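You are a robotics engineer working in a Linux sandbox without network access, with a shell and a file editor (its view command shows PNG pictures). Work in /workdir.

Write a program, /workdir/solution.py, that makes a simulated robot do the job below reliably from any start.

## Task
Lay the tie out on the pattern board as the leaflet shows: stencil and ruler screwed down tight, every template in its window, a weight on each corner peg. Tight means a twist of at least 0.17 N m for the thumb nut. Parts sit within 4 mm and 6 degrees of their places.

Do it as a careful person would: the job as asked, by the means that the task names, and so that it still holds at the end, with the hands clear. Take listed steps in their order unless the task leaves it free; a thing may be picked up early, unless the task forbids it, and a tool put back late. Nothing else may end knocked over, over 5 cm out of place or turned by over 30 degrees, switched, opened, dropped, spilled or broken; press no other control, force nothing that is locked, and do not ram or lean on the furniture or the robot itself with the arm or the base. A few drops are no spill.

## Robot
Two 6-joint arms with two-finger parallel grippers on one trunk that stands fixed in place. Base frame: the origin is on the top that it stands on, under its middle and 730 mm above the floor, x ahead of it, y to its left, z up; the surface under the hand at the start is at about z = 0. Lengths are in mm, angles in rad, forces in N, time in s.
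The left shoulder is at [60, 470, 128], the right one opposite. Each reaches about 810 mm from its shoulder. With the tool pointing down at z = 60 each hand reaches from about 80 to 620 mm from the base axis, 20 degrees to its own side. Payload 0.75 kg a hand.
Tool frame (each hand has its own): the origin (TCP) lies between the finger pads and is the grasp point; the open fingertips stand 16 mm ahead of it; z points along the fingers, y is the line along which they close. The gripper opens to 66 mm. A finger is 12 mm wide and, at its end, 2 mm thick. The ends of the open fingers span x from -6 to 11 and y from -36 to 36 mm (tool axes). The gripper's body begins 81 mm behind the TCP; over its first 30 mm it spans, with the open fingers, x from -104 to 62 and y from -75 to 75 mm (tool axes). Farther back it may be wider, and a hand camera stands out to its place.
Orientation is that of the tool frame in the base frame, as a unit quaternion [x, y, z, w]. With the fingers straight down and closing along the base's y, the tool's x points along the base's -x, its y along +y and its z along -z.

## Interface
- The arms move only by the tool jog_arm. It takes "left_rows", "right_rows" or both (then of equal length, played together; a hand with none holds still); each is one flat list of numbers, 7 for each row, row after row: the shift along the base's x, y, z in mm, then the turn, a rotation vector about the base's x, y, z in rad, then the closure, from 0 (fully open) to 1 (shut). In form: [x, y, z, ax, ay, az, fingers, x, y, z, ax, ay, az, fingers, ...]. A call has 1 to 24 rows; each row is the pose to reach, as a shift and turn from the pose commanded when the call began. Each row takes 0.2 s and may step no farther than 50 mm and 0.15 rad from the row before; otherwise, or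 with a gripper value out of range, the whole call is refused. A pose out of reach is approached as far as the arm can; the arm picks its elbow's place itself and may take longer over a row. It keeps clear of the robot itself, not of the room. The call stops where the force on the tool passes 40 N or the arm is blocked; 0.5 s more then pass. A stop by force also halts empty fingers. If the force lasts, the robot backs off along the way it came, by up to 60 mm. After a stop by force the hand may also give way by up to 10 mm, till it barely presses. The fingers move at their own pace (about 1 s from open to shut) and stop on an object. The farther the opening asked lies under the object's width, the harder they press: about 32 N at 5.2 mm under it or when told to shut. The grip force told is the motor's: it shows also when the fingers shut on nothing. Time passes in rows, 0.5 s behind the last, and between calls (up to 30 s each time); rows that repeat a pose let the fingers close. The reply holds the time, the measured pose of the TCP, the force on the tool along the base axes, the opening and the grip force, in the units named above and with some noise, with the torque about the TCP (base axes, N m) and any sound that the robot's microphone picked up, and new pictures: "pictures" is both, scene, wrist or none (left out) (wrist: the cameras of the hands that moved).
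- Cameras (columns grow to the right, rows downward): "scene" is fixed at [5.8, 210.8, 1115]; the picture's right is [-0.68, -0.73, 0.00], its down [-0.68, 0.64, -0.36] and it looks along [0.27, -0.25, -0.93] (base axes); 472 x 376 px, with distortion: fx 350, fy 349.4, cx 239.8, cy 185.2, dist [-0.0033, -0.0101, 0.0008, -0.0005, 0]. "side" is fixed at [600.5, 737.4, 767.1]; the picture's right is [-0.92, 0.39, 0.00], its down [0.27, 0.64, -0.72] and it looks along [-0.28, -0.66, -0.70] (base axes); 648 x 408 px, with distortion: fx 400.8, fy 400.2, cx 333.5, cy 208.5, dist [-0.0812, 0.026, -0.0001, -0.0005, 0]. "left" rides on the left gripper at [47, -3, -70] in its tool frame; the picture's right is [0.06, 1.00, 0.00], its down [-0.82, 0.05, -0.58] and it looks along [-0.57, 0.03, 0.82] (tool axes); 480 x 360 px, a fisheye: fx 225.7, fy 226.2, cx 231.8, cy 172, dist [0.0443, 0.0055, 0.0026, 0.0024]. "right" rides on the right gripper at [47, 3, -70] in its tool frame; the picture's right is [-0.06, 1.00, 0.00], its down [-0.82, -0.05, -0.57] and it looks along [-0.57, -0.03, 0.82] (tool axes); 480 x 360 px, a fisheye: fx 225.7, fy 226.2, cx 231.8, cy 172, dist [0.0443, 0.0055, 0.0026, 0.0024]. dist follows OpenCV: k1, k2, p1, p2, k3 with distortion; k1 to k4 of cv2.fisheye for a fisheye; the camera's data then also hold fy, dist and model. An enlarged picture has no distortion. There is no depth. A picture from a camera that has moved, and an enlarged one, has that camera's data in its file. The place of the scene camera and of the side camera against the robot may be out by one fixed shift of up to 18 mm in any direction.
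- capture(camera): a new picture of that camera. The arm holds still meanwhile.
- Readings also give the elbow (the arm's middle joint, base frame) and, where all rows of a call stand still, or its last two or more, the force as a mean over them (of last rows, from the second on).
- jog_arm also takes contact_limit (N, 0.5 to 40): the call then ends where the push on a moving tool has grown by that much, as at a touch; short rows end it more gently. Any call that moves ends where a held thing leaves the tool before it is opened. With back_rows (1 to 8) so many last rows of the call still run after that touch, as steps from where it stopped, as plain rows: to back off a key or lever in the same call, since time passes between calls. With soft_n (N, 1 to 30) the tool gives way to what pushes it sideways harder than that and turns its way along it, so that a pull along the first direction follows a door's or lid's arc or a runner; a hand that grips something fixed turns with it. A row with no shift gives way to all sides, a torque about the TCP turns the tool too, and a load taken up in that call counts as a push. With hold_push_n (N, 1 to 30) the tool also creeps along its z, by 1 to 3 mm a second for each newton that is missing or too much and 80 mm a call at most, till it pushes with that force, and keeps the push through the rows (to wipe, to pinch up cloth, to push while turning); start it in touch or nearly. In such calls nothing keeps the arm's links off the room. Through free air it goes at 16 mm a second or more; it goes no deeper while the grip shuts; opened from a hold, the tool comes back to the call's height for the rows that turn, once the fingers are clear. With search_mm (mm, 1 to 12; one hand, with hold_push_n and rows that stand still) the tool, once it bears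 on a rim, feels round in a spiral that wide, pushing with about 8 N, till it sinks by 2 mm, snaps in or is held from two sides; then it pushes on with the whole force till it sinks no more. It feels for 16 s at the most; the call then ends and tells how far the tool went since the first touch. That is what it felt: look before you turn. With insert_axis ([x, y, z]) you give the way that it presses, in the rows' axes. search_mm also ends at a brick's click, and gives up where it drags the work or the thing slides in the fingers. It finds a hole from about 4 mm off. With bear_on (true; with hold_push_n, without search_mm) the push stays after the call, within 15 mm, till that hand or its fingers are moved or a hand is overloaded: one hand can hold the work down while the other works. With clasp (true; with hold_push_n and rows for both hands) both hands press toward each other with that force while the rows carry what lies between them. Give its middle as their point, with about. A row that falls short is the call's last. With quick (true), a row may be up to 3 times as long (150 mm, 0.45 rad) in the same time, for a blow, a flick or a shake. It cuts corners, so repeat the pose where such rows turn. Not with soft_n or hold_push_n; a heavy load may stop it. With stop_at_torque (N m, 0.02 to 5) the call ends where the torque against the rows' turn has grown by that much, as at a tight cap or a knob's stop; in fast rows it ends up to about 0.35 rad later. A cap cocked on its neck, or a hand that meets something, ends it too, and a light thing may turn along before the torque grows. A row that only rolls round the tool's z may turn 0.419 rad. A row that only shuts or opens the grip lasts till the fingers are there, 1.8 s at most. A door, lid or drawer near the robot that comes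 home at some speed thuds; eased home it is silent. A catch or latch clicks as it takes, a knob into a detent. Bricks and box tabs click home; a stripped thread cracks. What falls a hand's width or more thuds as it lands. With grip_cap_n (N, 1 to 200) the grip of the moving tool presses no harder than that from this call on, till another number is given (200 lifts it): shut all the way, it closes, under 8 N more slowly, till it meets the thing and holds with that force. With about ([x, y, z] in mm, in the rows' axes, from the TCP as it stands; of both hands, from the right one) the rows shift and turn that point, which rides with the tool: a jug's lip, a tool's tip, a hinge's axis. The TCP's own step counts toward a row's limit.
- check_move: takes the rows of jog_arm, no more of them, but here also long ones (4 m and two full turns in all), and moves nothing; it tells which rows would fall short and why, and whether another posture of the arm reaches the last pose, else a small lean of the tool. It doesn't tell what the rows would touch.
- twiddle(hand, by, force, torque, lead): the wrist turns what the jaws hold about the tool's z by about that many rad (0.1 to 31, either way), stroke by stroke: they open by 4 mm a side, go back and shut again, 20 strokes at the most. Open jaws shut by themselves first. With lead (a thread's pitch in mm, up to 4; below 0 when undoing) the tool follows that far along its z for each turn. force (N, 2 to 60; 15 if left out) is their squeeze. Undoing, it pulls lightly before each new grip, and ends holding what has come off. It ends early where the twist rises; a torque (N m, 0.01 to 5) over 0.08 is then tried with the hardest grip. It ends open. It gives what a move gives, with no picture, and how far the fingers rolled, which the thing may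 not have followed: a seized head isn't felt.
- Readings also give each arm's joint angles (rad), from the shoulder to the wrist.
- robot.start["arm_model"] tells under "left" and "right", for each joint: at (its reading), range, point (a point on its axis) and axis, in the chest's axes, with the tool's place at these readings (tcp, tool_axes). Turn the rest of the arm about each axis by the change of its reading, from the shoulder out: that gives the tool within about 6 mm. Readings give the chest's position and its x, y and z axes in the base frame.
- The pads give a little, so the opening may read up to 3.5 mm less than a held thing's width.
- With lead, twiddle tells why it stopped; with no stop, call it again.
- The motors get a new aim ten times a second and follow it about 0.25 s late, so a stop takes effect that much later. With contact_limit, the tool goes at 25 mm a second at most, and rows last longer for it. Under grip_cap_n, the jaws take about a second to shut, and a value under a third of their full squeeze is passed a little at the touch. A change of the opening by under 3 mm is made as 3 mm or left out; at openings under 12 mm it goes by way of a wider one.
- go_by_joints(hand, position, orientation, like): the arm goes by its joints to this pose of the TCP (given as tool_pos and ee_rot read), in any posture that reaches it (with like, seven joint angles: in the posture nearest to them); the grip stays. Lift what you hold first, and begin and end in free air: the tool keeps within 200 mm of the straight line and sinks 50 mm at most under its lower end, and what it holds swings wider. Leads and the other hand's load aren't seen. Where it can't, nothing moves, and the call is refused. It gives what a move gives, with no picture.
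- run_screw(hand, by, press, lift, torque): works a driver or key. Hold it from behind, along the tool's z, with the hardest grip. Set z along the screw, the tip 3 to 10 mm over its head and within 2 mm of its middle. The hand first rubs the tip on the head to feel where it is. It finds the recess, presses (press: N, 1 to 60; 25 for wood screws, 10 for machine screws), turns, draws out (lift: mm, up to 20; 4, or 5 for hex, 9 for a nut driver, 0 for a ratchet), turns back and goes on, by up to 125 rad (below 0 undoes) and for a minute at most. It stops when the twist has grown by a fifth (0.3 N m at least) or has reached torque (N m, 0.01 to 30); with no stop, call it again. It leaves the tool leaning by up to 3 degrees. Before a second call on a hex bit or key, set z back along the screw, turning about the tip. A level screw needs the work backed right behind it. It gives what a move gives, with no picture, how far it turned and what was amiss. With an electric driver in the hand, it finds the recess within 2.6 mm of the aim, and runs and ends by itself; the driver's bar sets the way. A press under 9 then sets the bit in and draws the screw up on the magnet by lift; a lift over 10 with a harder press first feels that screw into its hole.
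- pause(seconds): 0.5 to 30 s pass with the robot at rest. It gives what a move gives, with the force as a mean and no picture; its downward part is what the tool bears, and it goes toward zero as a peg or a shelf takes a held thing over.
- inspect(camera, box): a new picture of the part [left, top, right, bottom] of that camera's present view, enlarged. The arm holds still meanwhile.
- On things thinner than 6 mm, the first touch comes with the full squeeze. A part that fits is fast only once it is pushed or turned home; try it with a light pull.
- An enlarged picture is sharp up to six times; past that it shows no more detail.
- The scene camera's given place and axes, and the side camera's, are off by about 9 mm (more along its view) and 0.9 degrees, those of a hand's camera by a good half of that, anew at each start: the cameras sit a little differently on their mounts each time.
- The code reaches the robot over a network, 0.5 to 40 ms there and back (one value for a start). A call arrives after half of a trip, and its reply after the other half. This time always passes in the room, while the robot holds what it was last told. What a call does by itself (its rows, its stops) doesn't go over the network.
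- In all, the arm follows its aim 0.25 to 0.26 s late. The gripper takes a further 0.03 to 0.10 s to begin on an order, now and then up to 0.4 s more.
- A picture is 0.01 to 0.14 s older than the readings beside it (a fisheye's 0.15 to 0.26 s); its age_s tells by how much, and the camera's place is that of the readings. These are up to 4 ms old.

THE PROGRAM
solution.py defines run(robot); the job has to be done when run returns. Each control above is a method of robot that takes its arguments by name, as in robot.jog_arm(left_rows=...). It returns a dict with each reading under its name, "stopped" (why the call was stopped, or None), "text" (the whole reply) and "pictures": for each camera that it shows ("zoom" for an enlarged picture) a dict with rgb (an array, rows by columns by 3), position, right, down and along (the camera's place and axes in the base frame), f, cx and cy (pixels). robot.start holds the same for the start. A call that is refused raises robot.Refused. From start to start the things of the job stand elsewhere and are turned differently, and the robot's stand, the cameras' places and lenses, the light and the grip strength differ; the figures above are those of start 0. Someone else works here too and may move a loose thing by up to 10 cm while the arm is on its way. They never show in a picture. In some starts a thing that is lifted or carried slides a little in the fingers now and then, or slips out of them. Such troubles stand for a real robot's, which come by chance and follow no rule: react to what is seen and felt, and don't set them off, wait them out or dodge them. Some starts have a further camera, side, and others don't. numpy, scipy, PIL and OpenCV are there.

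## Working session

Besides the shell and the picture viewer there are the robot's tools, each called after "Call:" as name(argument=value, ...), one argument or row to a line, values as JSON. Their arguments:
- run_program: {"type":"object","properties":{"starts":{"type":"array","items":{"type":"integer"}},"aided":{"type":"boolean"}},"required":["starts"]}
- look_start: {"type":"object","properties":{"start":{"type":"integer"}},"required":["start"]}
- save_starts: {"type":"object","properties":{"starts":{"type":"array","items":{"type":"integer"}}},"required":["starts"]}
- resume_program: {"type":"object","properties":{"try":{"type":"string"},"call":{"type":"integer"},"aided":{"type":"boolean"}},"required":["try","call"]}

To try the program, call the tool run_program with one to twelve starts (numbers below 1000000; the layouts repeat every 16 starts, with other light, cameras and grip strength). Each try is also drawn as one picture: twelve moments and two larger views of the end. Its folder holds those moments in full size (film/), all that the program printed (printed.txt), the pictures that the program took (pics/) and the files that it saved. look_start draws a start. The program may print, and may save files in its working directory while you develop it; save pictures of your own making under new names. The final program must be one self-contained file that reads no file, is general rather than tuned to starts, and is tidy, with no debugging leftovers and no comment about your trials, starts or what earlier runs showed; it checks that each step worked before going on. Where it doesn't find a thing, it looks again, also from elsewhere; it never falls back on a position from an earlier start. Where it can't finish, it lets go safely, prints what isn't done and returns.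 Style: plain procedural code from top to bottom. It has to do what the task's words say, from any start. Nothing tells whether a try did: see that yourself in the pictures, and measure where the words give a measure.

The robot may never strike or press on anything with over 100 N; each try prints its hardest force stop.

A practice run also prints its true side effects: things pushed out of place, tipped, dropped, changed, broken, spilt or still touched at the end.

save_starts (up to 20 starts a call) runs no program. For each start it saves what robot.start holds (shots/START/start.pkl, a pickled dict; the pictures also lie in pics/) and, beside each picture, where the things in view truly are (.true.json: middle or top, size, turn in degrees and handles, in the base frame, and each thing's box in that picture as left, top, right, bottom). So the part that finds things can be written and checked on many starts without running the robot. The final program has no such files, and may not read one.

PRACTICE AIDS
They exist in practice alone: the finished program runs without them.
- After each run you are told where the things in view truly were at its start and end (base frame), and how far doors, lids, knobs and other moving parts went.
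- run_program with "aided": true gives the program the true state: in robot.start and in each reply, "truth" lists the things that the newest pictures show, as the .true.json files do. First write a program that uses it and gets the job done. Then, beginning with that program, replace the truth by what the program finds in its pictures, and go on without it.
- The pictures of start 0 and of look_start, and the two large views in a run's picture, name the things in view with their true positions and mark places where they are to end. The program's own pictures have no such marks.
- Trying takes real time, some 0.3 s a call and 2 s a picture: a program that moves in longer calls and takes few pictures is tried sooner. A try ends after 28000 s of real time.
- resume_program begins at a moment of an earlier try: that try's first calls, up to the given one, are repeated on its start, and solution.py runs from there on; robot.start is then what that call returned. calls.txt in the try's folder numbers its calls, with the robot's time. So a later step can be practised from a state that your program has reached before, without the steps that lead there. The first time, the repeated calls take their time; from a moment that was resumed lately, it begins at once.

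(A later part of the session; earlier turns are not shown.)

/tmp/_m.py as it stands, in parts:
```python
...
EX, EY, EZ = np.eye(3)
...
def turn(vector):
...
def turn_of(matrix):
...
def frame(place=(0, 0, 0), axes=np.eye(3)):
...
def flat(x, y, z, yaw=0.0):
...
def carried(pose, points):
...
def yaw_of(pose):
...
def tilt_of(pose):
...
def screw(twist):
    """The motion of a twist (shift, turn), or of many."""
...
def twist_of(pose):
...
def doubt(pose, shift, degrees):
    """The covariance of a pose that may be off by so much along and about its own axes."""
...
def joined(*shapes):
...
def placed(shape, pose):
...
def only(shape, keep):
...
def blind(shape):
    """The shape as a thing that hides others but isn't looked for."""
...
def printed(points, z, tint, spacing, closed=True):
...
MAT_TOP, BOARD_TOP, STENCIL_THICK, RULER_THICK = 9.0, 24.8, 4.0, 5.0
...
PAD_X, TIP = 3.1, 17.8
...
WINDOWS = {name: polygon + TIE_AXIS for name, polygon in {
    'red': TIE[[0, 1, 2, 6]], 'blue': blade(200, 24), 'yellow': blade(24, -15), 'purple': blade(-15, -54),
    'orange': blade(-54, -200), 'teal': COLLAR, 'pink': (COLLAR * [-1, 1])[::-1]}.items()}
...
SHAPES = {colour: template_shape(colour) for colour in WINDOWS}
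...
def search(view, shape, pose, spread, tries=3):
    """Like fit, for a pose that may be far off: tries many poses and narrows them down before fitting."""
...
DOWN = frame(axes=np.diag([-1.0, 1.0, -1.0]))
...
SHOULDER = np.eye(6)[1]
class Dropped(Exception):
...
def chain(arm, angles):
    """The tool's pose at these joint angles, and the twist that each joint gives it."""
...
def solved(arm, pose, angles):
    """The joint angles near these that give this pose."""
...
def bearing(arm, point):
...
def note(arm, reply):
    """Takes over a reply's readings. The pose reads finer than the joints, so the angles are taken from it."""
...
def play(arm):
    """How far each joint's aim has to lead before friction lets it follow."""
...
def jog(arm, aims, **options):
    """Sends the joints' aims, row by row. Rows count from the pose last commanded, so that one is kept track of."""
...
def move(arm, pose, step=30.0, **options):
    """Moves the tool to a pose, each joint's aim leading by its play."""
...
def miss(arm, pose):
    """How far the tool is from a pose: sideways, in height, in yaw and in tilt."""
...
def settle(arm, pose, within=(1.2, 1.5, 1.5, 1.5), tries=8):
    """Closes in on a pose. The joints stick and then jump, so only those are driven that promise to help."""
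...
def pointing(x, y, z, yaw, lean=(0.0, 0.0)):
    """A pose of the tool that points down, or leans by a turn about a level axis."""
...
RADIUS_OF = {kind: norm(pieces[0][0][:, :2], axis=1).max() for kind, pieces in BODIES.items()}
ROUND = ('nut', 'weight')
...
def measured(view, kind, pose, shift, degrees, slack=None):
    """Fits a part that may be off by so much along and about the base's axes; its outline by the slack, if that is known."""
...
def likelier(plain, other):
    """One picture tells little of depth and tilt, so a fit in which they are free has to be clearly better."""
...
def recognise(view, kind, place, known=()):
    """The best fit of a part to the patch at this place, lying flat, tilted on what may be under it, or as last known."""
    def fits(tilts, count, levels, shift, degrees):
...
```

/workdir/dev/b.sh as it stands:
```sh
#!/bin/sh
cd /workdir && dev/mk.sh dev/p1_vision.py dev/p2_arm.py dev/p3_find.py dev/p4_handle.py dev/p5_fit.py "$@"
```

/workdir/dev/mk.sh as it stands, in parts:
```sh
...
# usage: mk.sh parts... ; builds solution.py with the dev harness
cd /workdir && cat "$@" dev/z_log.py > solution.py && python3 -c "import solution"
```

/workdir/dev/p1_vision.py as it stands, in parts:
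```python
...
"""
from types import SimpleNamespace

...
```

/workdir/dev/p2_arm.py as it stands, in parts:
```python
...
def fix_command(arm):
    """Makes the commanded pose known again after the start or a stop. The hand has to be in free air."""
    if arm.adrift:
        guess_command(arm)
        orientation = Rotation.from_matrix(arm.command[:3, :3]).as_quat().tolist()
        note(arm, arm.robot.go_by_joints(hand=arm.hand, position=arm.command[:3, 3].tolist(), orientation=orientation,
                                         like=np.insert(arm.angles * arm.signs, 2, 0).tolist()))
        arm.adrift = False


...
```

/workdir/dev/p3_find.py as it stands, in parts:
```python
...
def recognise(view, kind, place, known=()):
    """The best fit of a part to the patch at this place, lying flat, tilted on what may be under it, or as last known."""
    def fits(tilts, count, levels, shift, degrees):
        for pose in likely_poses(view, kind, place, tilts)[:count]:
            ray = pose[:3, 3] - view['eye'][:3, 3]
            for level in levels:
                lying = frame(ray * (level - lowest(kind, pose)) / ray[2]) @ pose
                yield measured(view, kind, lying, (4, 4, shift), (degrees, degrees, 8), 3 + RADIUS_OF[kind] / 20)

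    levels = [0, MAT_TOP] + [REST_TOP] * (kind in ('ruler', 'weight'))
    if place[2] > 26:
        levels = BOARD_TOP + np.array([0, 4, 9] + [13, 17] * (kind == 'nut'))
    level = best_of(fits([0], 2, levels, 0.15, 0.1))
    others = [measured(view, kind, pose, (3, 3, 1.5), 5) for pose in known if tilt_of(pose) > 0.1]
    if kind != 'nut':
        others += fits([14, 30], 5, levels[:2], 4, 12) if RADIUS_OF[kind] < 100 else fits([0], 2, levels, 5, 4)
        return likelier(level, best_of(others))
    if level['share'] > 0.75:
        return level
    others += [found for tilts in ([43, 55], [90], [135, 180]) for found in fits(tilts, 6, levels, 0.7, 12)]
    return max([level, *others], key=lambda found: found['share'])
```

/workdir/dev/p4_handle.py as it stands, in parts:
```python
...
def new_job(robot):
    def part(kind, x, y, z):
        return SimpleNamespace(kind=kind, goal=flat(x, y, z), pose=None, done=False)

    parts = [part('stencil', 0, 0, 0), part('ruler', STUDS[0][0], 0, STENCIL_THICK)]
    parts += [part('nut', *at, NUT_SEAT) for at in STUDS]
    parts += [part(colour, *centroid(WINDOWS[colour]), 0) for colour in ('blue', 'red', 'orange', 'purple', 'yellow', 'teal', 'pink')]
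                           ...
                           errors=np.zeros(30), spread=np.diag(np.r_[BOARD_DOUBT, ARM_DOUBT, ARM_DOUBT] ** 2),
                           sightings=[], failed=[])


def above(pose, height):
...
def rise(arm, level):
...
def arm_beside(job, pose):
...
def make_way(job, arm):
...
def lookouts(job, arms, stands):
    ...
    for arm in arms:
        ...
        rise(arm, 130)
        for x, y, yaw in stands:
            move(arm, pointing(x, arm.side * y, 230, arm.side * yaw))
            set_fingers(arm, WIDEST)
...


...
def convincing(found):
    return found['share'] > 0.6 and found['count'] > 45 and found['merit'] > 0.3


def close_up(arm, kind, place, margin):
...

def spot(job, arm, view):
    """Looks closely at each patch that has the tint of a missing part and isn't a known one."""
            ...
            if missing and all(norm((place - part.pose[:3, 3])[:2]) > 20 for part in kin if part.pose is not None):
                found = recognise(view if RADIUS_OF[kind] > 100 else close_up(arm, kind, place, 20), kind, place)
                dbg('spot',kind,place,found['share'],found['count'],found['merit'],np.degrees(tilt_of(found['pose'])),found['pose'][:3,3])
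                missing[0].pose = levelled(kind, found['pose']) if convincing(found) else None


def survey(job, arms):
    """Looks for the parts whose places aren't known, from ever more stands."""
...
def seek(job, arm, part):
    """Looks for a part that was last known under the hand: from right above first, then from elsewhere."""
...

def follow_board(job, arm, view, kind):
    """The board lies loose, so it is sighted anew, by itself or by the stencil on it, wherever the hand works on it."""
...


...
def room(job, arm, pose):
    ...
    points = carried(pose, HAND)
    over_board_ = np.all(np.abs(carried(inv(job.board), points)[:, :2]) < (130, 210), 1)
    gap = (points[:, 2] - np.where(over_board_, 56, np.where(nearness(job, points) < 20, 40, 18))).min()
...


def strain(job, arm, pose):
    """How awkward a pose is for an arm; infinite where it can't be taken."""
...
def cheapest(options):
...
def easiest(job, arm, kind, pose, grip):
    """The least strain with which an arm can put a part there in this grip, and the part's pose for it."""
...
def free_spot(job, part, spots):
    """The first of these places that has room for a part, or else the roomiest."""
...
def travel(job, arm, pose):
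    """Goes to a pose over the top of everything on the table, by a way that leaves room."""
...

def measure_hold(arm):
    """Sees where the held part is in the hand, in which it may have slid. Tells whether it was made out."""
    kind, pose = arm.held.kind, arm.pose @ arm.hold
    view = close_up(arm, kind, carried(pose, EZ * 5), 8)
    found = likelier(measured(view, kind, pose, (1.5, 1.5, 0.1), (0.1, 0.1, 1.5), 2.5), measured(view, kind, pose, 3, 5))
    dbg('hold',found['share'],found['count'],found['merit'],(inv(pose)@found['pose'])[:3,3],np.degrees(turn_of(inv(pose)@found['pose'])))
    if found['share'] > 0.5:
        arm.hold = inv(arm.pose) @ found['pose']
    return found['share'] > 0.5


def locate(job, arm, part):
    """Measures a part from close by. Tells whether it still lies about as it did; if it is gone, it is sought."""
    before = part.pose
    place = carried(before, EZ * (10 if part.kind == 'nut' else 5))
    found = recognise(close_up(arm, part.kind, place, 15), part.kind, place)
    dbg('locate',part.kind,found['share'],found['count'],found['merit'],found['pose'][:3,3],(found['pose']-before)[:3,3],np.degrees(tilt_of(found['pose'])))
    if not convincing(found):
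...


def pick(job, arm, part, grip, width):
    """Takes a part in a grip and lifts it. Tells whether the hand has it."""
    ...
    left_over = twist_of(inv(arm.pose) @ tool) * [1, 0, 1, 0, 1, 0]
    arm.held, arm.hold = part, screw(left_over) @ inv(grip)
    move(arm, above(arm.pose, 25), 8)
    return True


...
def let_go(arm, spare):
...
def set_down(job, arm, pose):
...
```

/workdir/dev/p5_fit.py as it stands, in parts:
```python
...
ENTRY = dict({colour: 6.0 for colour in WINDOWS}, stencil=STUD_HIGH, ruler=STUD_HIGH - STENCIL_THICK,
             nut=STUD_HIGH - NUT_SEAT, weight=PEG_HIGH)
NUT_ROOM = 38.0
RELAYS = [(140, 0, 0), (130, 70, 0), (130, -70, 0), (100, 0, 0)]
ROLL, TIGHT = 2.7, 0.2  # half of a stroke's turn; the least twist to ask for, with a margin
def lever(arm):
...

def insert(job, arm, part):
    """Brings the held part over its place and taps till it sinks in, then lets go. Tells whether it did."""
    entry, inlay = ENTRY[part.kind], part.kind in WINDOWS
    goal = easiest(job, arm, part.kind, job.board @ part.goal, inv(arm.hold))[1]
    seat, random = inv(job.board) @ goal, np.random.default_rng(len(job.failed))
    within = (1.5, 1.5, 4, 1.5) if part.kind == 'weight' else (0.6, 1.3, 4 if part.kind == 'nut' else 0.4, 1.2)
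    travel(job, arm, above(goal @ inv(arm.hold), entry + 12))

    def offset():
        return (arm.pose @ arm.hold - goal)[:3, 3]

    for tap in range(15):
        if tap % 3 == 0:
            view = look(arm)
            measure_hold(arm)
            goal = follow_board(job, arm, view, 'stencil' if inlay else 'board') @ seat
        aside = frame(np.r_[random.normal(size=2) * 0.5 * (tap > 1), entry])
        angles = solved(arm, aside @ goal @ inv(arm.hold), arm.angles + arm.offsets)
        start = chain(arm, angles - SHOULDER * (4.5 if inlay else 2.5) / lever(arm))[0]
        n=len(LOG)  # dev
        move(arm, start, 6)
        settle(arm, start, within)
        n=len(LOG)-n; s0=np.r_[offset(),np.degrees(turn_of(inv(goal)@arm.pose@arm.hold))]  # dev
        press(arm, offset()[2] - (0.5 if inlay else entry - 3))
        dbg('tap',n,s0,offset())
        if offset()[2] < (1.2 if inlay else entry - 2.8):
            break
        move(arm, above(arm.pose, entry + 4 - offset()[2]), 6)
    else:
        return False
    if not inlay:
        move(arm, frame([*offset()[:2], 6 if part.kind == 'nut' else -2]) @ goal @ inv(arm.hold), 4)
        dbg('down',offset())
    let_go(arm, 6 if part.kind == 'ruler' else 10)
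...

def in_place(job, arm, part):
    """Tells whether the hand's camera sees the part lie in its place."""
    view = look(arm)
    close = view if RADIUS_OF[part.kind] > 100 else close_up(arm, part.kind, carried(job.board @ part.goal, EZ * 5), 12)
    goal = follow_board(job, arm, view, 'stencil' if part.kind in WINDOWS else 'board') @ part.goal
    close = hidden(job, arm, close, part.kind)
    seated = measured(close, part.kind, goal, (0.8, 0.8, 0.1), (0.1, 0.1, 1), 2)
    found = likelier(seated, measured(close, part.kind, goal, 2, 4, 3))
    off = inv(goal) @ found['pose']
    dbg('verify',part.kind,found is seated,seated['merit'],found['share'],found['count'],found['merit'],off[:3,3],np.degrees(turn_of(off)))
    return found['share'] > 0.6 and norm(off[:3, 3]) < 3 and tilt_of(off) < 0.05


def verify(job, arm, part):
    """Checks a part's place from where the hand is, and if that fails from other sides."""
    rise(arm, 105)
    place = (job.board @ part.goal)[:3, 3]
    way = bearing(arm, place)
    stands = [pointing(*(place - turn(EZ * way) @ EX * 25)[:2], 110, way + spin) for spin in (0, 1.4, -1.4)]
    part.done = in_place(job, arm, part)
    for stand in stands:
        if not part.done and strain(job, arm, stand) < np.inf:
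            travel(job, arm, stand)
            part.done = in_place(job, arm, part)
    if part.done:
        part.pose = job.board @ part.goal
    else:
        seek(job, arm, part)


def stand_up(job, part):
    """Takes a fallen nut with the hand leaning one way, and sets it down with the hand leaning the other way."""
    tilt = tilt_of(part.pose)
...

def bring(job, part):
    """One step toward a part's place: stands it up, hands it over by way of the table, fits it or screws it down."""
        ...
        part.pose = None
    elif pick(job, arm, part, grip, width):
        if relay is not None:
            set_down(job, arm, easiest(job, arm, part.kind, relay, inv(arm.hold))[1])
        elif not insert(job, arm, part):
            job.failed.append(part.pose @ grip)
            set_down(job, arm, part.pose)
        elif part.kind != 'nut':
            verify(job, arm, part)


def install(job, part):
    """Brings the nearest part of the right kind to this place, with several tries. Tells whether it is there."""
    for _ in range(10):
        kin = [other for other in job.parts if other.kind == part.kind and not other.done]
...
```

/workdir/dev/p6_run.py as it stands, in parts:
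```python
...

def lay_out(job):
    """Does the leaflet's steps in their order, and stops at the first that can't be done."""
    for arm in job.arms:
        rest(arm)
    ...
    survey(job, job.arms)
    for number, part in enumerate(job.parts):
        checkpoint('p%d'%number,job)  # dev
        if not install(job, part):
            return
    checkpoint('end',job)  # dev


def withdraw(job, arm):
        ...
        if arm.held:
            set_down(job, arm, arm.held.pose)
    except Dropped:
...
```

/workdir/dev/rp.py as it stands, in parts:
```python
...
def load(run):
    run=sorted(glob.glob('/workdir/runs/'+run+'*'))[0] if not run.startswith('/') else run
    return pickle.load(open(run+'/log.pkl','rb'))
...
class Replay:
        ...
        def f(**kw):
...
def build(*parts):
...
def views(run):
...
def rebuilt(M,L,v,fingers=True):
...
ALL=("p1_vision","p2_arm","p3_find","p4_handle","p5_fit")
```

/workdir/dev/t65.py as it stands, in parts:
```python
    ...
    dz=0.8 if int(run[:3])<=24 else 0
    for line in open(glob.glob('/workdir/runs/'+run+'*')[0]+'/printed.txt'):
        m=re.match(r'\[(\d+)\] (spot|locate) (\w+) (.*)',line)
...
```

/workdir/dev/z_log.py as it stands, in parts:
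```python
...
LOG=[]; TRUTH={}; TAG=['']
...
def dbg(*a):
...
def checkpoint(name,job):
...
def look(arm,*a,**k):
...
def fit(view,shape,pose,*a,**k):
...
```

```bash
cd /workdir; cat > dev/ed.py <<'E'
def sub(path,a,b):
    s=open(path).read(); assert s.count(a)==1,(path,a,s.count(a)); open(path,'w').write(s.replace(a,b))
def fn(path,name,new):
    import re
    s=open(path).read(); m=re.search(r'^def %s\(.*?(?=^\S|\Z)'%name,s[:],re.S|re.M)
    start=s.index('def %s('%name) if s.startswith('def %s('%name) else s.index('\ndef %s('%name)+1
    m=re.compile(r'\n\n\n(?=\S)|\n*\Z').search(s,start)
    open(path,'w').write(s[:start]+new.strip('\n')+s[m.start():] if new else s[:start]+s[m.end():])
P1,P2,P3,P4,P5,P6=['/workdir/dev/%s.py'%p for p in ('p1_vision','p2_arm','p3_find','p4_handle','p5_fit','p6_run')]
E
cd dev; python3 - <<'E'
from ed import *
sub(P3,"fits(tilts, 6, levels, 0.7, 12)","fits(tilts, 12, levels, 0.7, 12)")
sub(P2,'''        note(arm, arm.robot.go_by_joints(hand=arm.hand, position=arm.command[:3, 3].tolist(), orientation=orientation,
                                         like=np.insert(arm.angles * arm.signs, 2, 0).tolist()))
        arm.adrift = False
''','''        with suppress(arm.robot.Refused):
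            note(arm, arm.robot.go_by_joints(hand=arm.hand, position=arm.command[:3, 3].tolist(), orientation=orientation,
                                             like=np.insert(arm.angles * arm.signs, 2, 0).tolist()))
            arm.adrift = False
''')
sub(P1,"from types import SimpleNamespace","from contextlib import suppress\nfrom types import SimpleNamespace")
sub(P4,"goal=flat(x, y, z), pose=None, done=False)","goal=flat(x, y, z), seat=flat(x, y, z), pose=None, done=False, tries=0)")
sub(P4,"sightings=[], failed=[])","sightings=[], failed=[], random=np.random.default_rng(0))")
sub(P4,"""        for x, y, yaw in stands:
            move""","""        for x, y, yaw in np.array(stands) + job.random.uniform(-1, 1, (len(stands), 3)) * (12, 12, 0.2):
            move""")
sub(P4,"found['share'] > 0.6 and found['count'] > 45 and found['merit'] > 0.3","found['share'] > 0.52 and found['count'] > 40 and found['merit'] > 0.27")
sub(P4,"""                found = recognise(view if RADIUS_OF[kind] > 100 else close_up(arm, kind, place, 20), kind, place)
""","""                close = view if RADIUS_OF[kind] > 100 else close_up(arm, kind, place, 20)
                found = recognise(behind(close, assembly(job), job.board), kind, place)
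""")
fn(P4,'hidden','')
sub(P4,'''def spot(job, arm, view):''','''def behind(view, shape, pose):
    """The view with one more shape that may hide what is looked for."""
    return dict(view, blockers=view['blockers'] + [placed(shape, inv(view['eye']) @ pose)])


def assembly(job):
    """The board with the parts that are done, as one shape."""
    pieces = [(part.kind, placed(SHAPES[part.kind], part.seat)) for part in job.parts if part.done]
    return joined(SHAPES['board'], *[blind(shape) if kind in ROUND else only(shape, slice(None, None, 5 if kind in WINDOWS else 1))
                                     for kind, shape in pieces])


def spot(job, arm, view):''')
fn(P4,'follow_board','''
def follow_board(job, view, part, pose):
    """The board lies loose, so it is sighted anew, past a part at this pose, wherever the hand works on it."""
    view, shape, back = behind(view, SHAPES[part.kind], pose), assembly(job), inv(view['eye'])
    near = back @ frame((job.board @ part.goal)[:3, 3])
    best = fit(view, shape, back @ job.board, doubt(near, (2, 2, 0.8), (0.25, 0.25, 0.7)))
    for shift, degrees, below in ((6, 2.5, 0.7), (25, 6, 0.45)):
        if best['share'] < below:
            found = search(view, shape, back @ job.board, doubt(near, (shift, shift, 0.8), (0.25, 0.25, degrees)))
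            best = found if found['count'] > 1.1 * best['count'] else best
    board = view['eye'] @ best['pose']
    dbg('sighted',best['share'],best['count'],(board@part.goal-job.board@part.goal)[:3,3],np.degrees(turn_of(inv(job.board)@board)))
    if best['share'] < 0.35 or best['count'] < 40:
        return job.board
    job.board = flat(*board[:2, 3], BOARD_TOP, yaw_of(board))
    return board
''')
fn(P4,'measure_hold','''
def measure_hold(arm):
    """Sees how the held part sits in the hand. It may have slid along the pads or swung between them since it was taken."""
    kind, back = arm.held.kind, inv(arm.mount)
    view = close_up(arm, kind, carried(arm.pose @ arm.hold, EZ * 5), 8)
    pads, taken, swing = back @ frame((PAD_X, 0, TIP - 5)), back @ arm.first_hold, min(0.12, 5 / RADIUS_OF[kind])
    shape = SHAPES['fallen nut' if kind == 'nut' and tilt_of(arm.hold @ DOWN) > 0.3 else kind]
    spread, scored = doubt(pads, (1.5, 0.7, 2.5), (0.7, 3, 0.7)), []
    for x, z, pitch in product((0, -3, 3), (0, 2.5, 5, 8), (0, -swing, swing)):
        found = fit(view, shape, taken, spread, 8, pads @ frame((x, 0, z), turn(EY * pitch)) @ inv(pads) @ taken)
        slip = twist_of(found['pose'] @ inv(taken))
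        scored.append((0.008 * slip @ inv(spread) @ slip - found['merit'], found))
    found = cheapest(scored)[1]
    tw=twist_of(inv(pads)@found['pose']@inv(taken)@pads); dbg('hold',found['share'],found['count'],found['merit'],tw[:3],np.degrees(tw[3:]))  # dev
    if found['share'] > 0.4:
        arm.hold = arm.mount @ found['pose']
''')
sub(P1,"from types import SimpleNamespace","from itertools import product\nfrom types import SimpleNamespace")
sub(P4,"found = recognise(close_up(arm, part.kind, place, 15), part.kind, place)","found = recognise(behind(close_up(arm, part.kind, place, 15), assembly(job), job.board), part.kind, place, [before])")
sub(P4,"""    arm.held, arm.hold = part, screw(left_over) @ inv(grip)
""","""    arm.held, arm.hold = part, screw(left_over) @ inv(grip)
    arm.first_hold = arm.hold
""")
s=open(P4).read().replace('over_board_','on_board'); open(P4,'w').write(s)

fn(P5,'press','''
def offset(arm, goal):
    return (arm.pose @ arm.hold - goal)[:3, 3]


def press(arm, goal, level, stray):
    """Lowers the held part by the shoulder alone, which disturbs its place least, to this level over its goal.

    Ends early where the part bears on something or strays so far that it would miss.
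    """
    aim = arm.angles + SHOULDER * play(arm)
    for _ in range(9):
        aim = aim + SHOULDER * 3 / lever(arm)
        reply = jog(arm, [aim])
        x, y, z = offset(arm, goal)
        dbg('    press',offset(arm,goal),reply[arm.hand+'_ft_force'])
        if z < level or z > 4.5 and np.hypot(x, y) > stray or reply['stopped'] or reply[arm.hand + '_ft_force'][2] > 3.8:
            break


def slide_down(arm, goal, level):
    """Lowers a part that has caught on its studs or peg, in stages. Tells whether it followed."""
    aside = offset(arm, goal)[:2]
    for height in [*np.arange(offset(arm, goal)[2] - 6, level + 2, -7), level]:
        move(arm, frame([*aside, height]) @ goal @ inv(arm.hold), 4)
        dbg('down',height,offset(arm,goal))
        if offset(arm, goal)[2] > max(height, 2) + 4:
            return False
    return True


def target(job, part):
    """A part's goal on the board; for a piece of the tie, midway between its neighbours as they lie."""
    shifts = [(other.seat - other.goal)[1, 3] for other in job.parts if other.done and other.kind in CHAIN and part.kind in CHAIN
              and abs(CHAIN.index(other.kind) - CHAIN.index(part.kind)) == 1]
    return frame(EY * sum(shifts) / 2) @ part.goal
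''')
fn(P5,'insert','''
def insert(job, arm, part):
    """Brings the held part over its place and taps till it sinks in, then lets go. Tells whether it did."""
    entry, inlay = ENTRY[part.kind], part.kind in WINDOWS
    goal = easiest(job, arm, part.kind, job.board @ target(job, part), inv(arm.hold))[1]
    seat = inv(job.board) @ goal
    within = (1.5, 1.5, 4, 1.5) if part.kind == 'weight' else (0.6, 1.3, 4 if part.kind == 'nut' else 0.4, 1.2)
    travel(job, arm, above(goal @ inv(arm.hold), entry + 12))
    for tap in range(9):
        view = look(arm)
        measure_hold(arm)
        board = follow_board(job, view, part, arm.pose @ arm.hold)
        goal = board @ seat
        aside = frame(np.r_[job.random.normal(size=2) * 0.5 * (tap > 2), entry])
        angles = solved(arm, aside @ goal @ inv(arm.hold), arm.angles + arm.offsets)
        start = chain(arm, angles - SHOULDER * (4.5 if inlay else 2.5) / lever(arm))[0]
        n=len(LOG)  # dev
        move(arm, start, 6)
        settle(arm, start, within)
        dbg('tap',tap,len(LOG)-n,offset(arm,goal),np.degrees(turn_of(inv(goal)@arm.pose@arm.hold)))
        press(arm, goal, 0.5 if inlay else entry - 3.5, 2.2 if inlay else 4)
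        depth = offset(arm, goal)[2]
        if depth < min(1.5 + 0.25 * tap, 2.8) if inlay else depth < entry - 2.5 and slide_down(arm, goal, 6 if part.kind == 'nut' else -2):
            break
        move(arm, above(arm.pose, entry + 4.5 - offset(arm, goal)[2]), 6)
    else:
        return False
    if part.kind in SHOVE:
        move(arm, frame(offset(arm, board @ frame(EY * SHOVE[part.kind]) @ part.goal) * [-1, -1, 0]) @ arm.pose)
        dbg('shoved',(inv(board@part.goal)@arm.pose@arm.hold)[:3,3])
    let_go(arm, 6 if part.kind == 'ruler' else 10)
    return True
''')
sub(P5,"NUT_ROOM = 38.0\n","""CHAIN = ('red', 'blue', 'yellow', 'purple', 'orange')
SHOVE = {'blue': 0.0, 'orange': -1.5, 'purple': -2.3}  # along the tie, to leave room for the pieces to come
NUT_ROOM = 38.0
""")
fn(P5,'in_place','''
def in_place(job, arm, part):
    """Tells whether the hand's camera sees the part lie in its place, and notes how."""
    view, goal = look(arm), job.board @ part.goal
    close = view if RADIUS_OF[part.kind] > 100 else close_up(arm, part.kind, carried(goal, EZ * 5), 12)
    board = follow_board(job, view, part, goal)
    close, goal = behind(close, assembly(job), board), board @ part.goal
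    seated = measured(close, part.kind, goal, (1.2, 1.2, 0.1), (0.1, 0.1, 1), 3)
    found = likelier(seated, measured(close, part.kind, goal, 2, 4))
    off = inv(goal) @ found['pose']
    dbg('verify',part.kind,found is seated,seated['merit'],found['share'],found['count'],found['merit'],off[:3,3],np.degrees(turn_of(off)),truth_of(job,part))
    if found['share'] < 0.52 or norm(off[:3, 3]) > 3.2 or tilt_of(off) > 0.05:
        return False
    if part.kind in WINDOWS:
        part.seat = part.goal @ flat(*off[:2, 3], 0, yaw_of(off))
    return True
''')
fn(P5,'verify','''
def verify(job, arm, part):
    """Checks a part's place from where the hand is, and if that fails from other sides."""
    make_way(job, arm)
    rise(arm, 105)
    place = (job.board @ part.goal)[:3, 3]
    way = bearing(arm, place)
    stands = [pointing(*(place - turn(EZ * way) @ EX * 25)[:2], 110, way + spin) for spin in (0, 1.4, -1.4)]
    part.done = False
    part.done = norm((arm.pose[:3, 3] - place)[:2]) < 65 and in_place(job, arm, part)
    for stand in stands:
        if not part.done and strain(job, arm, stand) < np.inf:
            travel(job, arm, stand)
            part.done = in_place(job, arm, part)
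    if part.done:
        part.pose = job.board @ part.seat
    else:
        seek(job, arm, part)
''')
sub(P5,'''    elif pick(job, arm, part, grip, width):
        if relay is not None:
            set_down(job, arm, easiest(job, arm, part.kind, relay, inv(arm.hold))[1])
        elif not insert(job, arm, part):
            job.failed.append(part.pose @ grip)
            set_down(job, arm, part.pose)
        elif part.kind != 'nut':
            verify(job, arm, part)
''','''    elif pick(job, arm, part, grip, width):
        if relay is not None:
            set_down(job, arm, easiest(job, arm, part.kind, relay, inv(arm.hold))[1])
            return
        if not insert(job, arm, part):
            job.failed.append(part.pose @ grip)
            put_back(job, arm)
        elif part.kind != 'nut':
            verify(job, arm, part)
        for other in job.parts:
            if other.done and other is not part and {part.kind, other.kind} <= set(WINDOWS) and norm(other.goal - part.goal) < 50:
                verify(job, arm, other)
''')
sub(P5,'''def bring(job, part):''','''def put_back(job, arm):
    """Sets the held part down where it came from, or beside the board if it came from there."""
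    part = arm.held
    pose = part.pose
    if pose[2, 3] > BOARD_TOP - 3 and RADIUS_OF[part.kind] < 100:
        pose = flat(*free_spot(job, part, RELAYS), yaw_of(pose))
    set_down(job, arm, pose)


def bring(job, part):''')
fn(P5,'install','''
def advance(job, part):
    """Takes the nearest part of the right kind one step toward this place."""
    kin = [other for other in job.parts if other.kind == part.kind and not other.done]
    if all(other.pose is None for other in kin):
        survey(job, job.arms)
        return
    nearest = cheapest((norm((other.pose - job.board @ part.goal)[:3, 3]), other) for other in kin if other.pose is not None)[1]
    part.pose, nearest.pose = nearest.pose, part.pose
    try:
        bring(job, part)
    except Dropped:
        arm = next(arm for arm in job.arms if arm.held)
        dbg('DROPPED',part.kind,arm.pose[:3,3])
        arm.held = None
        seek(job, arm, part)


def review(job):
    """Looks once more at every part that lies loose on the board."""
    for arm in job.arms:
        for part in job.parts[4:]:
            if arm is arm_beside(job, job.board @ part.goal):
                verify(job, arm, part)
''')
sub(P6,'''    for number, part in enumerate(job.parts):
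        checkpoint('p%d'%number,job)  # dev
        if not install(job, part):
            return
    checkpoint('end',job)  # dev
''','''    work(job)
''')
sub(P6,'''def lay_out(job):
    """Does the leaflet's steps in their order, and stops at the first that can't be done."""
''','''def work(job):
    """Does the leaflet's steps in their order, and stops at the first that can't be done."""
    while part := next((part for part in job.parts if not part.done), None):
        if part.tries == 0: checkpoint('p%d'%[p is part for p in job.parts].index(True),job)  # dev
        part.tries += 1
        if part.tries > 14:
            return
        advance(job, part)
        if all(part.done for part in job.parts):
            review(job)


def lay_out(job):
''')
sub(P6,"set_down(job, arm, arm.held.pose)","put_back(job, arm)")
open('z_log.py','a').write('''
def truth_of(job,part):
    NAME={'red':'knot','blue':'upper','yellow':'middle','purple':'lower','orange':'tip','teal':'collar','pink':'collar'}
    g=(job.board@part.goal)[:3,3]
    t=sorted([t for t in TRUTH.get('now',[]) if NAME.get(part.kind,part.kind) in t['name']],key=lambda t:norm(np.array(t['centre'])-g))
    return 'TRUE z %.0f tilt %.0f'%(t[0]['centre'][2],t[0]['tilt']) if t else ''
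''')
E
cd ..; dev/b.sh dev/p6_run.py; grep -n "^def " dev/p4_handle.py dev/p5_fit.py | wc -l; cat dev/p6_run.py | head -40
```

```text
49


# ---------------------------------------------------------------- the job

def work(job):
    """Does the leaflet's steps in their order, and stops at the first that can't be done."""
    while part := next((part for part in job.parts if not part.done), None):
        if part.tries == 0: checkpoint('p%d'%[p is part for p in job.parts].index(True),job)  # dev
        part.tries += 1
        if part.tries > 14:
            return
        advance(job, part)
        if all(part.done for part in job.parts):
            review(job)


def lay_out(job):
    for arm in job.arms:
        rest(arm)
    if not find_board(job):
        print('The pattern board was not found.')
        return
    for arm in job.arms:
        if not (calibrate(job, arm) or calibrate(job, arm)):
            print('The', arm.hand, 'arm could not be calibrated.')
            return
    survey(job, job.arms)
    work(job)


def withdraw(job, arm):
    """Puts down whatever the hand still holds, and takes it clear of the table."""
    try:
        if arm.held:
            put_back(job, arm)
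    except Dropped:
        arm.held = None
    rise(arm, 130)
    set_fingers(arm, WIDEST)
    rest(arm)
```

```bash
cd /workdir; cat > dev/t68.py <<'E'
from rp import *
from numpy.linalg import inv,norm
from types import SimpleNamespace as NS
import re
M=build(*ALL); M.dbg=lambda *a: print('      new',*[np.round(x,2) if isinstance(x,(np.ndarray,float)) else x for x in a])
for run in sys.argv[1:]:
    L=load(run); V={v['i']:v for v in views(run)}
    for line in open(glob.glob('/workdir/runs/'+run+'*')[0]+'/printed.txt'):
        m=re.match(r'\[(\d+)\] hold (.*)',line)
        if not m: continue
        v=V[int(m[1])]; f=v['fits'][0]; kind=f[0][0].replace('fallen ','')
        if kind in M.WINDOWS: continue
        w=rebuilt(M,L,v); M.close_up=lambda *a: w
        hold=v['mount']@f[1]; arm=NS(held=NS(kind=kind),mount=v['mount'],pose=v['pose'],hold=hold,first_hold=hold)
        print(run,kind,line.strip()); t=time.time(); M.measure_hold(arm); d=inv(hold)@arm.hold; print('            part axes',d[:3,3],np.degrees(M.turn_of(d)),'%.1fs'%(time.time()-t))
E
python3 dev/t68.py 024_start0 024_start2 > /tmp/a.txt 2>&1 & python3 dev/t68.py 024_start7 024_start14 > /tmp/b.txt 2>&1; wait; cat /tmp/a.txt /tmp/b.txt
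```

```text
024_start0 stencil [138] hold 0.92 192 0.58 [0.28 0.63 0.07] [ 0.2   0.02 -0.19]
      new hold 0.92 198 0.62 [-0.35 -0.07 -0.  ] [-0.55  0.02  0.01]
            part axes [0.34 0.09 0.06] [0.54 0.02 0.1 ] 0.2s
024_start0 ruler [170] hold 0.92 321 0.68 [-0.18  0.2  -0.09] [-0.01  0.01 -0.05]
      new hold 0.92 322 0.7 [-0.55  0.14  0.56] [-0.33 -0.14  0.04]
            part axes [-0.16  0.56 -0.56] [ 0.14  0.33 -0.04] 0.3s
024_start0 nut [215] hold 0.84 64 0.48 [-0.43 -0.31  0.03] [ 0.   -0.   -0.04]
      new hold 0.82 80 0.53 [-0.74  0.35  0.11] [-0.12 -1.1  -0.08]
            part axes [-0.81 -0.38 -0.37] [-0.14  1.1   0.02] 0.1s
024_start0 nut [316] hold 0.82 63 0.42 [ 0.18 -0.1  -0.  ] [-0.    0.   -0.19]
      new hold 0.83 64 0.42 [-0.14  0.17  0.03] [ 0.15 -0.13  0.06]
            part axes [ 0.15 -0.15 -0.06] [-0.13  0.16 -0.03] 0.1s
024_start0 nut [339] hold 0.96 74 0.46 [ 0.34  0.28 -0.05] [ 0.01  0.03 -0.22]
      new hold 0.96 74 0.47 [-0.    0.39  0.19] [0.4  0.18 0.01]
            part axes [ 0.28  0.19 -0.19] [-0.05  0.44 -0.01] 0.1s
024_start0 weight [745] hold 0.8 103 0.48 [ 0.17 -0.14 -0.05] [ 0.01 -0.01 -0.07]
      new hold 0.81 104 0.48 [0.13 0.15 0.14] [ 0.06 -0.11  0.01]
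            part axes [ 0.12 -0.15 -0.14] [ 0.06  0.11 -0.01] 0.1s
024_start0 weight [771] hold 0.86 112 0.58 [ 0.37 -0.09 -0.04] [ 0.04 -0.01 -0.21]
      new hold 0.83 108 0.58 [-0.08  0.37 -0.02] [-0.06  0.48  0.01]
            part axes [ 0.37 -0.05  0.02] [ 0.48 -0.06 -0.01] 0.1s
024_start0 weight [794] hold 0.62 81 0.4 [ 0.19 -0.41 -0.11] [ 0.09 -0.06  1.01]
      new hold 0.74 96 0.49 [-0.9   0.32  1.08] [ 0.14 -0.29 -0.02]
            part axes [-0.2  -0.95 -1.08] [-0.18  0.27  0.02] 0.1s
024_start0 weight [818] hold 0.67 88 0.42 [-0.95 -0.87  0.05] [ 0.01  0.05 -0.09]
      new hold 0.73 96 0.5 [-0.33  0.21 -1.48] [ 0.54 -0.6   0.1 ]
            part axes [-0.24 -0.34  1.48] [ 0.17  0.78 -0.1 ] 0.1s
024_start0 weight [857] hold 0.82 108 0.54 [ 0.24 -0.31  0.1 ] [-0.03 -0.02 -0.5 ]
      new hold 0.82 110 0.57 [ 0.14  0.4  -0.31] [-0.33  0.44  0.08]
            part axes [ 0.36 -0.28  0.32] [-0.07 -0.54 -0.08] 0.1s
024_start2 stencil [136] hold 0.8 143 0.55 [-1.36 -1.32 -0.09] [-0.02  0.14 -0.8 ]
      new hold 0.95 172 0.66 [ 0.18 -0.03  1.27] [-0.14  0.04  0.35]
            part axes [ 0.06 -0.09 -1.3 ] [ 0.21  0.04 -0.32] 0.2s
024_start2 stencil [175] hold 0.92 142 0.6 [-0.03 -0.46  0.08] [-0.13 -0.    0.14]
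      new hold 0.93 154 0.64 [ 0.17 -0.1  -0.38] [0.42 0.07 0.05]
            part axes [-0.25 -0.22  0.31] [-0.4   0.07 -0.13] 0.2s
024_start2 ruler [204] hold 0.9 325 0.62 [-0.24 -0.44 -0.09] [-0.03  0.01 -0.05]
      new hold 0.91 329 0.65 [-0.31  0.18  0.83] [-0.21 -0.12  0.03]
            part axes [-0.19  0.31 -0.83] [ 0.12  0.21 -0.03] 0.3s
024_start2 nut [229] hold 0.88 84 0.46 [-0.3   0.27  0.23] [-0.1   0.01 -0.13]
      new hold 0.88 83 0.47 [0.26 0.27 0.29] [0.01 0.14 0.06]
            part axes [-0.36  0.26  0.19] [-0.06  0.14 -0.01] 0.2s
024_start7 stencil [172] hold 0.92 156 0.55 [-0.16 -0.05 -0.06] [-0.01 -0.09 -0.11]
      new hold 0.92 165 0.57 [ 0.17 -0.03  0.21] [-0.01 -0.2   0.09]
            part axes [-0.12 -0.06 -0.14] [ 0.02 -0.2  -0.09] 0.2s
024_start7 ruler [195] hold 0.88 303 0.62 [ 0.07  0.61 -0.08] [0.01 0.01 0.03]
      new hold 0.88 306 0.64 [0.2  0.09 0.74] [ 0.17 -0.19 -0.04]
            part axes [ 0.08  0.19 -0.74] [-0.19  0.17  0.04] 0.3s
024_start7 nut [225] hold 0.79 61 0.43 [-0.05  0.41 -0.08] [-0.01  0.03  0.24]
      new hold 0.83 62 0.46 [-0.22  0.31  0.77] [ 0.63 -0.61 -0.05]
            part axes [ 0.38  0.04 -0.77] [-0.85 -0.22  0.06] 0.1s
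024_start7 nut [316] hold 0.68 71 0.47 [-0.06  0.29  0.1 ] [-0.12  0.03 -0.06]
      new hold 0.72 75 0.48 [0.06 0.3  0.16] [-0.04  0.22  0.14]
            part axes [-0.18  0.28  0.09] [-0.14  0.22 -0.01] 0.2s
024_start7 nut [338] hold 0.92 72 0.39 [-0.28 -0.15  0.03] [ 0.    0.01 -0.08]
      new hold 0.91 72 0.4 [-0.02  0.26 -0.26] [-0.02  0.12 -0.01]
            part axes [-0.14 -0.23  0.26] [-0.08 -0.09  0.01] 0.1s
024_start7 nut [363] hold 0.83 62 0.49 [-0.43 -0.1   0.  ] [ 0.01  0.   -0.09]
      new hold 0.83 62 0.49 [-0.42  0.41  0.41] [-0.   -1.17  0.03]
            part axes [-0.66  0.32 -0.41] [ 1.01  0.59 -0.03] 0.1s
024_start7 weight [1475] hold 0.88 113 0.53 [ 0.2  -0.22 -0.12] [ 0.02 -0.03 -0.07]
      new hold 0.85 110 0.54 [-0.05  0.3   0.36] [-0.24  0.06  0.11]
            part axes [ 0.12 -0.3  -0.36] [-0.18 -0.17 -0.11] 0.1s
024_start7 weight [1499] hold 0.78 100 0.59 [ 0.24  0.41 -0.11] [ 0.02 -0.   -0.32]
      new hold 0.8 93 0.59 [-0.59  0.35  1.78] [ 0.43 -1.22  0.2 ]
            part axes [ 0.62 -0.45 -1.78] [-1.27 -0.24 -0.2 ] 0.1s
024_start7 weight [1521] hold 0.5 63 0.4 [-0.7  -0.28 -0.14] [-0.03  0.02 -0.46]
      new hold 0.67 83 0.48 [0.23 0.44 0.94] [-0.02  0.83 -0.14]
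            part axes [-0.53 -0.03 -0.95] [-0.71  0.43  0.14] 0.1s
024_start7 weight [1546] hold 0.89 111 0.53 [-0.33 -0.19 -0.  ] [-0.02 -0.    0.46]
      new hold 0.88 113 0.53 [ 0.32  0.21 -0.02] [ 0.21  0.24 -0.08]
            part axes [-0.34 -0.21  0.02] [-0.32 -0.06  0.08] 0.1s
024_start14 stencil [144] hold 0.94 162 0.63 [ 0.38  0.38 -0.08] [ 0.14  0.12 -0.17]
      new hold 0.93 170 0.68 [-0.51  0.02  0.12] [-0.38  0.24  0.05]
            part axes [ 0.47  0.08 -0.21] [ 0.38  0.24 -0.05] 0.2s
024_start14 ruler [168] hold 0.88 304 0.66 [0.06 0.03 0.  ] [-0.01  0.   -0.08]
      new hold 0.88 305 0.66 [ 0.11  0.05 -0.05] [ 0.19 -0.07  0.09]
            part axes [0.04 0.11 0.05] [-0.07  0.19 -0.09] 0.3s
024_start14 nut [192] hold 0.82 63 0.44 [-0.49 -0.3  -0.01] [-0.01 -0.01  0.07]
      new hold 0.83 64 0.45 [0.36 0.27 0.22] [ 0.22 -0.28  0.02]
            part axes [-0.36 -0.16 -0.22] [ 0.14 -0.33 -0.02] 0.1s
024_start14 nut [286] hold 0.97 75 0.49 [0.07 0.07 0.  ] [ 0.   -0.01 -0.3 ]
      new hold 0.92 86 0.54 [-0.52  0.29  0.62] [-0.17 -2.92  0.05]
            part axes [ 0.65 -0.5  -0.71] [-2.46 -1.58 -0.11] 0.1s
024_start14 nut [311] hold 0.75 56 0.44 [-0.42 -0.1  -0.07] [-0.02  0.   -0.22]
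      new hold 0.74 54 0.46 [-0.2   0.23  0.86] [-0.13 -0.66 -0.08]
            part axes [-0.06  0.4  -0.87] [ 0.63 -0.21  0.08] 0.1s
024_start14 weight [1090] hold 0.89 116 0.57 [-0.05 -0.58 -0.02] [-0.01  0.03 -0.42]
      new hold 0.89 114 0.58 [0.46 0.3  0.08] [-0.41 -0.2   0.13]
            part axes [-0.07 -0.55 -0.07] [-0.03  0.45 -0.13] 0.1s
024_start14 weight [1116] hold 0.78 93 0.63 [ 0.35 -0.02 -0.18] [-0.   -0.04 -0.18]
      new hold 0.91 107 0.65 [0.2 0.2 0.4] [0.36 0.71 0.07]
            part axes [ 0.32 -0.01 -0.38] [ 0.67 -0.43 -0.06] 0.1s
024_start14 weight [1192] hold 0.8 94 0.47 [-0.52  0.17 -3.27] [ 1.29  0.56 -0.78]
      new hold 0.73 86 0.49 [0.29 0.33 1.95] [0.06 0.31 0.09]
            part axes [-0.12 -0.44 -1.94] [-0.24 -0.2  -0.09] 0.1s
024_start14 weight [1216] hold 0.82 106 0.55 [-0.18  0.12  0.07] [-0.   -0.01  0.17]
      new hold 0.84 109 0.56 [ 0.14  0.19 -0.17] [ 0.06 -0.07 -0.06]
            part axes [-0.21  0.09  0.17] [-0.02 -0.09  0.06] 0.1s
024_start14 weight [1287] hold 0.76 94 0.49 [-0.32  0.05  0.19] [ 0.09  0.02 -0.47]
      new hold 0.83 101 0.59 [ 0.56  0.29 -1.16] [-0.08 -0.82 -0.04]
            part axes [-0.01 -0.58  1.16] [0.68 0.48 0.04] 0.1s
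```

```bash
cd /workdir; python3 dev/t65.py t 024_start0 024_start2 > /tmp/a.txt 2>&1 & python3 dev/t65.py t 024_start7 024_start14 > /tmp/b.txt 2>&1; wait; cat /tmp/a.txt /tmp/b.txt | cut -c1-150 | awk '{print $1,$2,$3,$4,$(NF-10),$(NF-9),$(NF-8),$(NF-7),$(NF-6),$(NF-3),$(NF-2),$(NF-1)}' | paste - - | column -t -s $'\t'
```

```text
bash: column: command not found
```

```bash
cd /workdir; cat /tmp/a.txt /tmp/b.txt | cut -c4-150
```

```text
start0 106 spot yellow 0.11  35 0.09 z-1.8 t37 => 37 no (19.0, 17, 836)
start0 107 spot yellow 0.10  46 0.09 z-0.0 t0 => 0 no (19.0, 17, 886)
start0 112 spot blue 1.00 130 0.35 z11.9 t2 => 2 OK (21.0, 0, 7)
start0 113 spot orange 1.00 101 0.47 z9.0 t0 => 0 OK (21.0, 0, 21)
start0 114 spot pink 0.94 131 0.37 z9.1 t0 => 0 OK (21.0, 0, 7)
start0 115 spot purple 1.00 203 0.52 z11.2 t1 => 1 OK (21.0, 0, 7)
start0 116 spot teal 1.00 121 0.30 z9.1 t0 => 0 OK (21.0, 0, 9)
start0 120 spot yellow 0.99 185 0.49 z1.1 t16 => 16 OK (19.0, 17, 10)
start0 124 spot red 0.91 158 0.32 z9.0 t0 => 0 OK (21.0, 0, 10)
start0 446 locate blue 0.87  93 0.23 z9.3 t0 => 0 no (21.0, 0, 5)
start0 473 locate red 0.95 131 0.32 z9.4 t0 => 0 OK (21.0, 0, 8)
start0 495 locate red 0.79  76 0.28 z-1.9 t8 => 8 OK (12.0, 0, 7)
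start0 524 locate orange 1.00 174 0.52 z10.2 t1 => 1 OK (21.0, 0, 10)
start0 547 locate purple 0.95 176 0.34 z9.4 t0 => 0 OK (21.0, 0, 7)
start0 580 locate yellow 1.00 175 0.44 z1.6 t16 => 16 OK (18.0, 17, 10)
start0 611 locate teal 0.98 147 0.49 z11.2 t1 => 1 OK (21.0, 0, 9)
start0 633 locate teal 0.80 144 0.41 z2.6 t1 => 1 OK (12.0, 0, 6)
start0 664 locate pink 0.97 124 0.45 z10.5 t0 => 0 OK (21.0, 0, 7)
start2 106 spot yellow 0.09  37 0.09 z0.9 t36 => 36 no (21.0, 0, 753)
start2 111 spot blue 0.88 146 0.28 z9.0 t0 => 0 OK (21.0, 0, 5)
start2 112 spot orange 0.98  96 0.48 z9.0 t0 => 0 OK (21.0, 0, 11)
start2 113 spot pink 1.00 155 0.49 z11.3 t3 => 3 OK (21.0, 0, 3)
start2 114 spot purple 1.00 153 0.35 z9.1 t0 => 0 OK (21.0, 0, 2)
start2 115 spot red 1.00 178 0.36 z9.8 t2 => 2 OK (21.0, 0, 5)
start2 119 spot yellow 1.00 182 0.39 z9.1 t0 => 0 OK (21.0, 0, 3)
start2 123 spot teal 0.99 143 0.36 z9.0 t0 => 0 OK (21.0, 0, 4)
start7 110 spot blue 0.95 190 0.35 z9.0 t0 => 0 OK (21.0, 0, 5)
start7 111 spot orange 1.00 102 0.37 z9.0 t0 => 0 OK (21.0, 0, 6)
start7 112 spot pink 0.94 140 0.38 z9.0 t0 => 0 OK (21.0, 0, 8)
start7 113 spot purple 0.99 149 0.40 z9.0 t0 => 0 OK (21.0, 0, 6)
start7 114 spot red 1.00 132 0.30 z9.1 t0 => 0 OK (21.0, 0, 6)
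start7 115 spot teal 0.94 150 0.36 z9.0 t0 => 0 OK (21.0, 0, 7)
start7 119 spot yellow 0.95 152 0.43 z0.1 t19 => 19 OK (18.0, 20, 7)
start7 465 locate blue 0.95 103 0.33 z9.3 t0 => 0 OK (21.0, 0, 5)
start7 487 locate blue 0.97 131 0.38 z0.0 t0 => 0 OK (12.0, 0, 4)
start7 514 locate red 1.00 118 0.36 z9.2 t0 => 0 OK (21.0, 0, 6)
start7 535 locate red 0.82 100 0.30 z0.0 t0 => 0 OK (12.0, 0, 3)
start7 576 locate orange 1.00 136 0.47 z9.1 t0 => 0 OK (21.0, 0, 8)
start7 601 locate purple 1.00 176 0.41 z9.0 t0 => 0 OK (21.0, 0, 5)
start7 809 locate purple 1.00 149 0.37 z9.1 t0 => 0 OK (21.0, 0, 4)
start7 916 locate yellow 0.96 118 0.44 z-0.6 t19 => 19 OK (17.0, 19, 4)
start7 941 locate teal 1.00 119 0.39 z9.2 t0 => 0 OK (21.0, 0, 7)
start7 965 locate teal 1.00 147 0.39 z0.1 t0 => 0 OK (12.0, 0, 2)
start7 1155 locate teal 0.89 112 0.38 z0.1 t0 => 0 OK (12.0, 0, 3)
start7 1328 locate teal 1.00 142 0.42 z0.1 t0 => 0 OK (12.0, 0, 3)
start7 1409 locate pink 1.00 104 0.37 z9.4 t0 => 0 OK (21.0, 0, 7)
start7 1433 locate pink 1.00 123 0.25 z0.1 t0 => 0 no (12.0, 0, 2)
start7 1435 locate pink 0.98 128 0.34 z0.1 t5 => 5 OK (12.0, 0, 2)
start14 107 spot yellow 0.25  62 0.12 z-5.0 t38 => 38 no (21.0, 0, 815)
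start14 112 spot blue 0.99 124 0.32 z9.1 t0 => 0 OK (21.0, 0, 5)
start14 113 spot pink 0.94 114 0.37 z9.1 t0 => 0 OK (21.0, 0, 3)
start14 114 spot purple 1.00 192 0.44 z9.0 t0 => 0 OK (21.0, 0, 1)
start14 115 spot red 1.00 136 0.38 z9.1 t0 => 0 OK (21.0, 0, 0)
start14 116 spot teal 0.96 201 0.48 z-3.0 t34 => 34 OK (17.0, 34, 7)
start14 121 spot yellow 1.00 170 0.42 z9.0 t0 => 0 OK (21.0, 0, 2)
start14 125 spot orange 1.00 168 0.33 z9.2 t0 => 0 OK (21.0, 0, 4)
start14 433 locate blue 1.00 111 0.44 z10.3 t2 => 2 OK (21.0, 0, 4)
start14 462 locate blue 1.00 135 0.35 z0.2 t0 => 0 OK (12.0, 0, 0)
start14 497 spot blue 0.84 133 0.34 z28.8 t0 => 0 OK (39.0, 8, 5)
start14 500 locate blue 1.00 118 0.45 z26.4 t9 => 9 OK (39.0, 8, 3)
start14 559 locate red 0.99 114 0.38 z9.4 t0 => 0 OK (21.0, 0, 0)
start14 583 locate red 0.99 125 0.34 z0.2 t0 => 0 OK (12.0, 0, 3)
start14 645 locate orange 1.00 156 0.46 z9.5 t3 => 3 OK (21.0, 0, 4)
start14 674 locate purple 0.99 193 0.44 z9.0 t0 => 0 OK (21.0, 0, 1)
start14 683 locate purple 0.00   6 0.03 z9.0 t0 => 0 no (21.0, 0, 90)
start14 687 spot purple 0.97 156 0.35 z9.0 t0 => 0 OK (21.0, 0, 2)
start14 690 locate purple 0.99 187 0.42 z9.2 t0 => 0 OK (21.0, 0, 1)
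start14 741 locate yellow 0.96 150 0.42 z9.2 t0 => 0 OK (21.0, 0, 2)
start14 796 locate teal 0.90 134 0.43 z1.7 t25 => 25 OK (17.0, 29, 9)
start14 820 locate teal 0.80 154 0.35 z1.4 t2 => 2 OK (12.0, 0, 2)
start14 849 locate pink 0.95 117 0.46 z10.7 t1 => 1 OK (21.0, 0, 2)
start14 871 locate pink 0.94 117 0.28 z0.3 t0 => 0 OK (12.0, 0, 4)
start14 1040 locate pink 0.98 123 0.31 z0.3 t0 => 0 OK (12.0, 0, 3)
```

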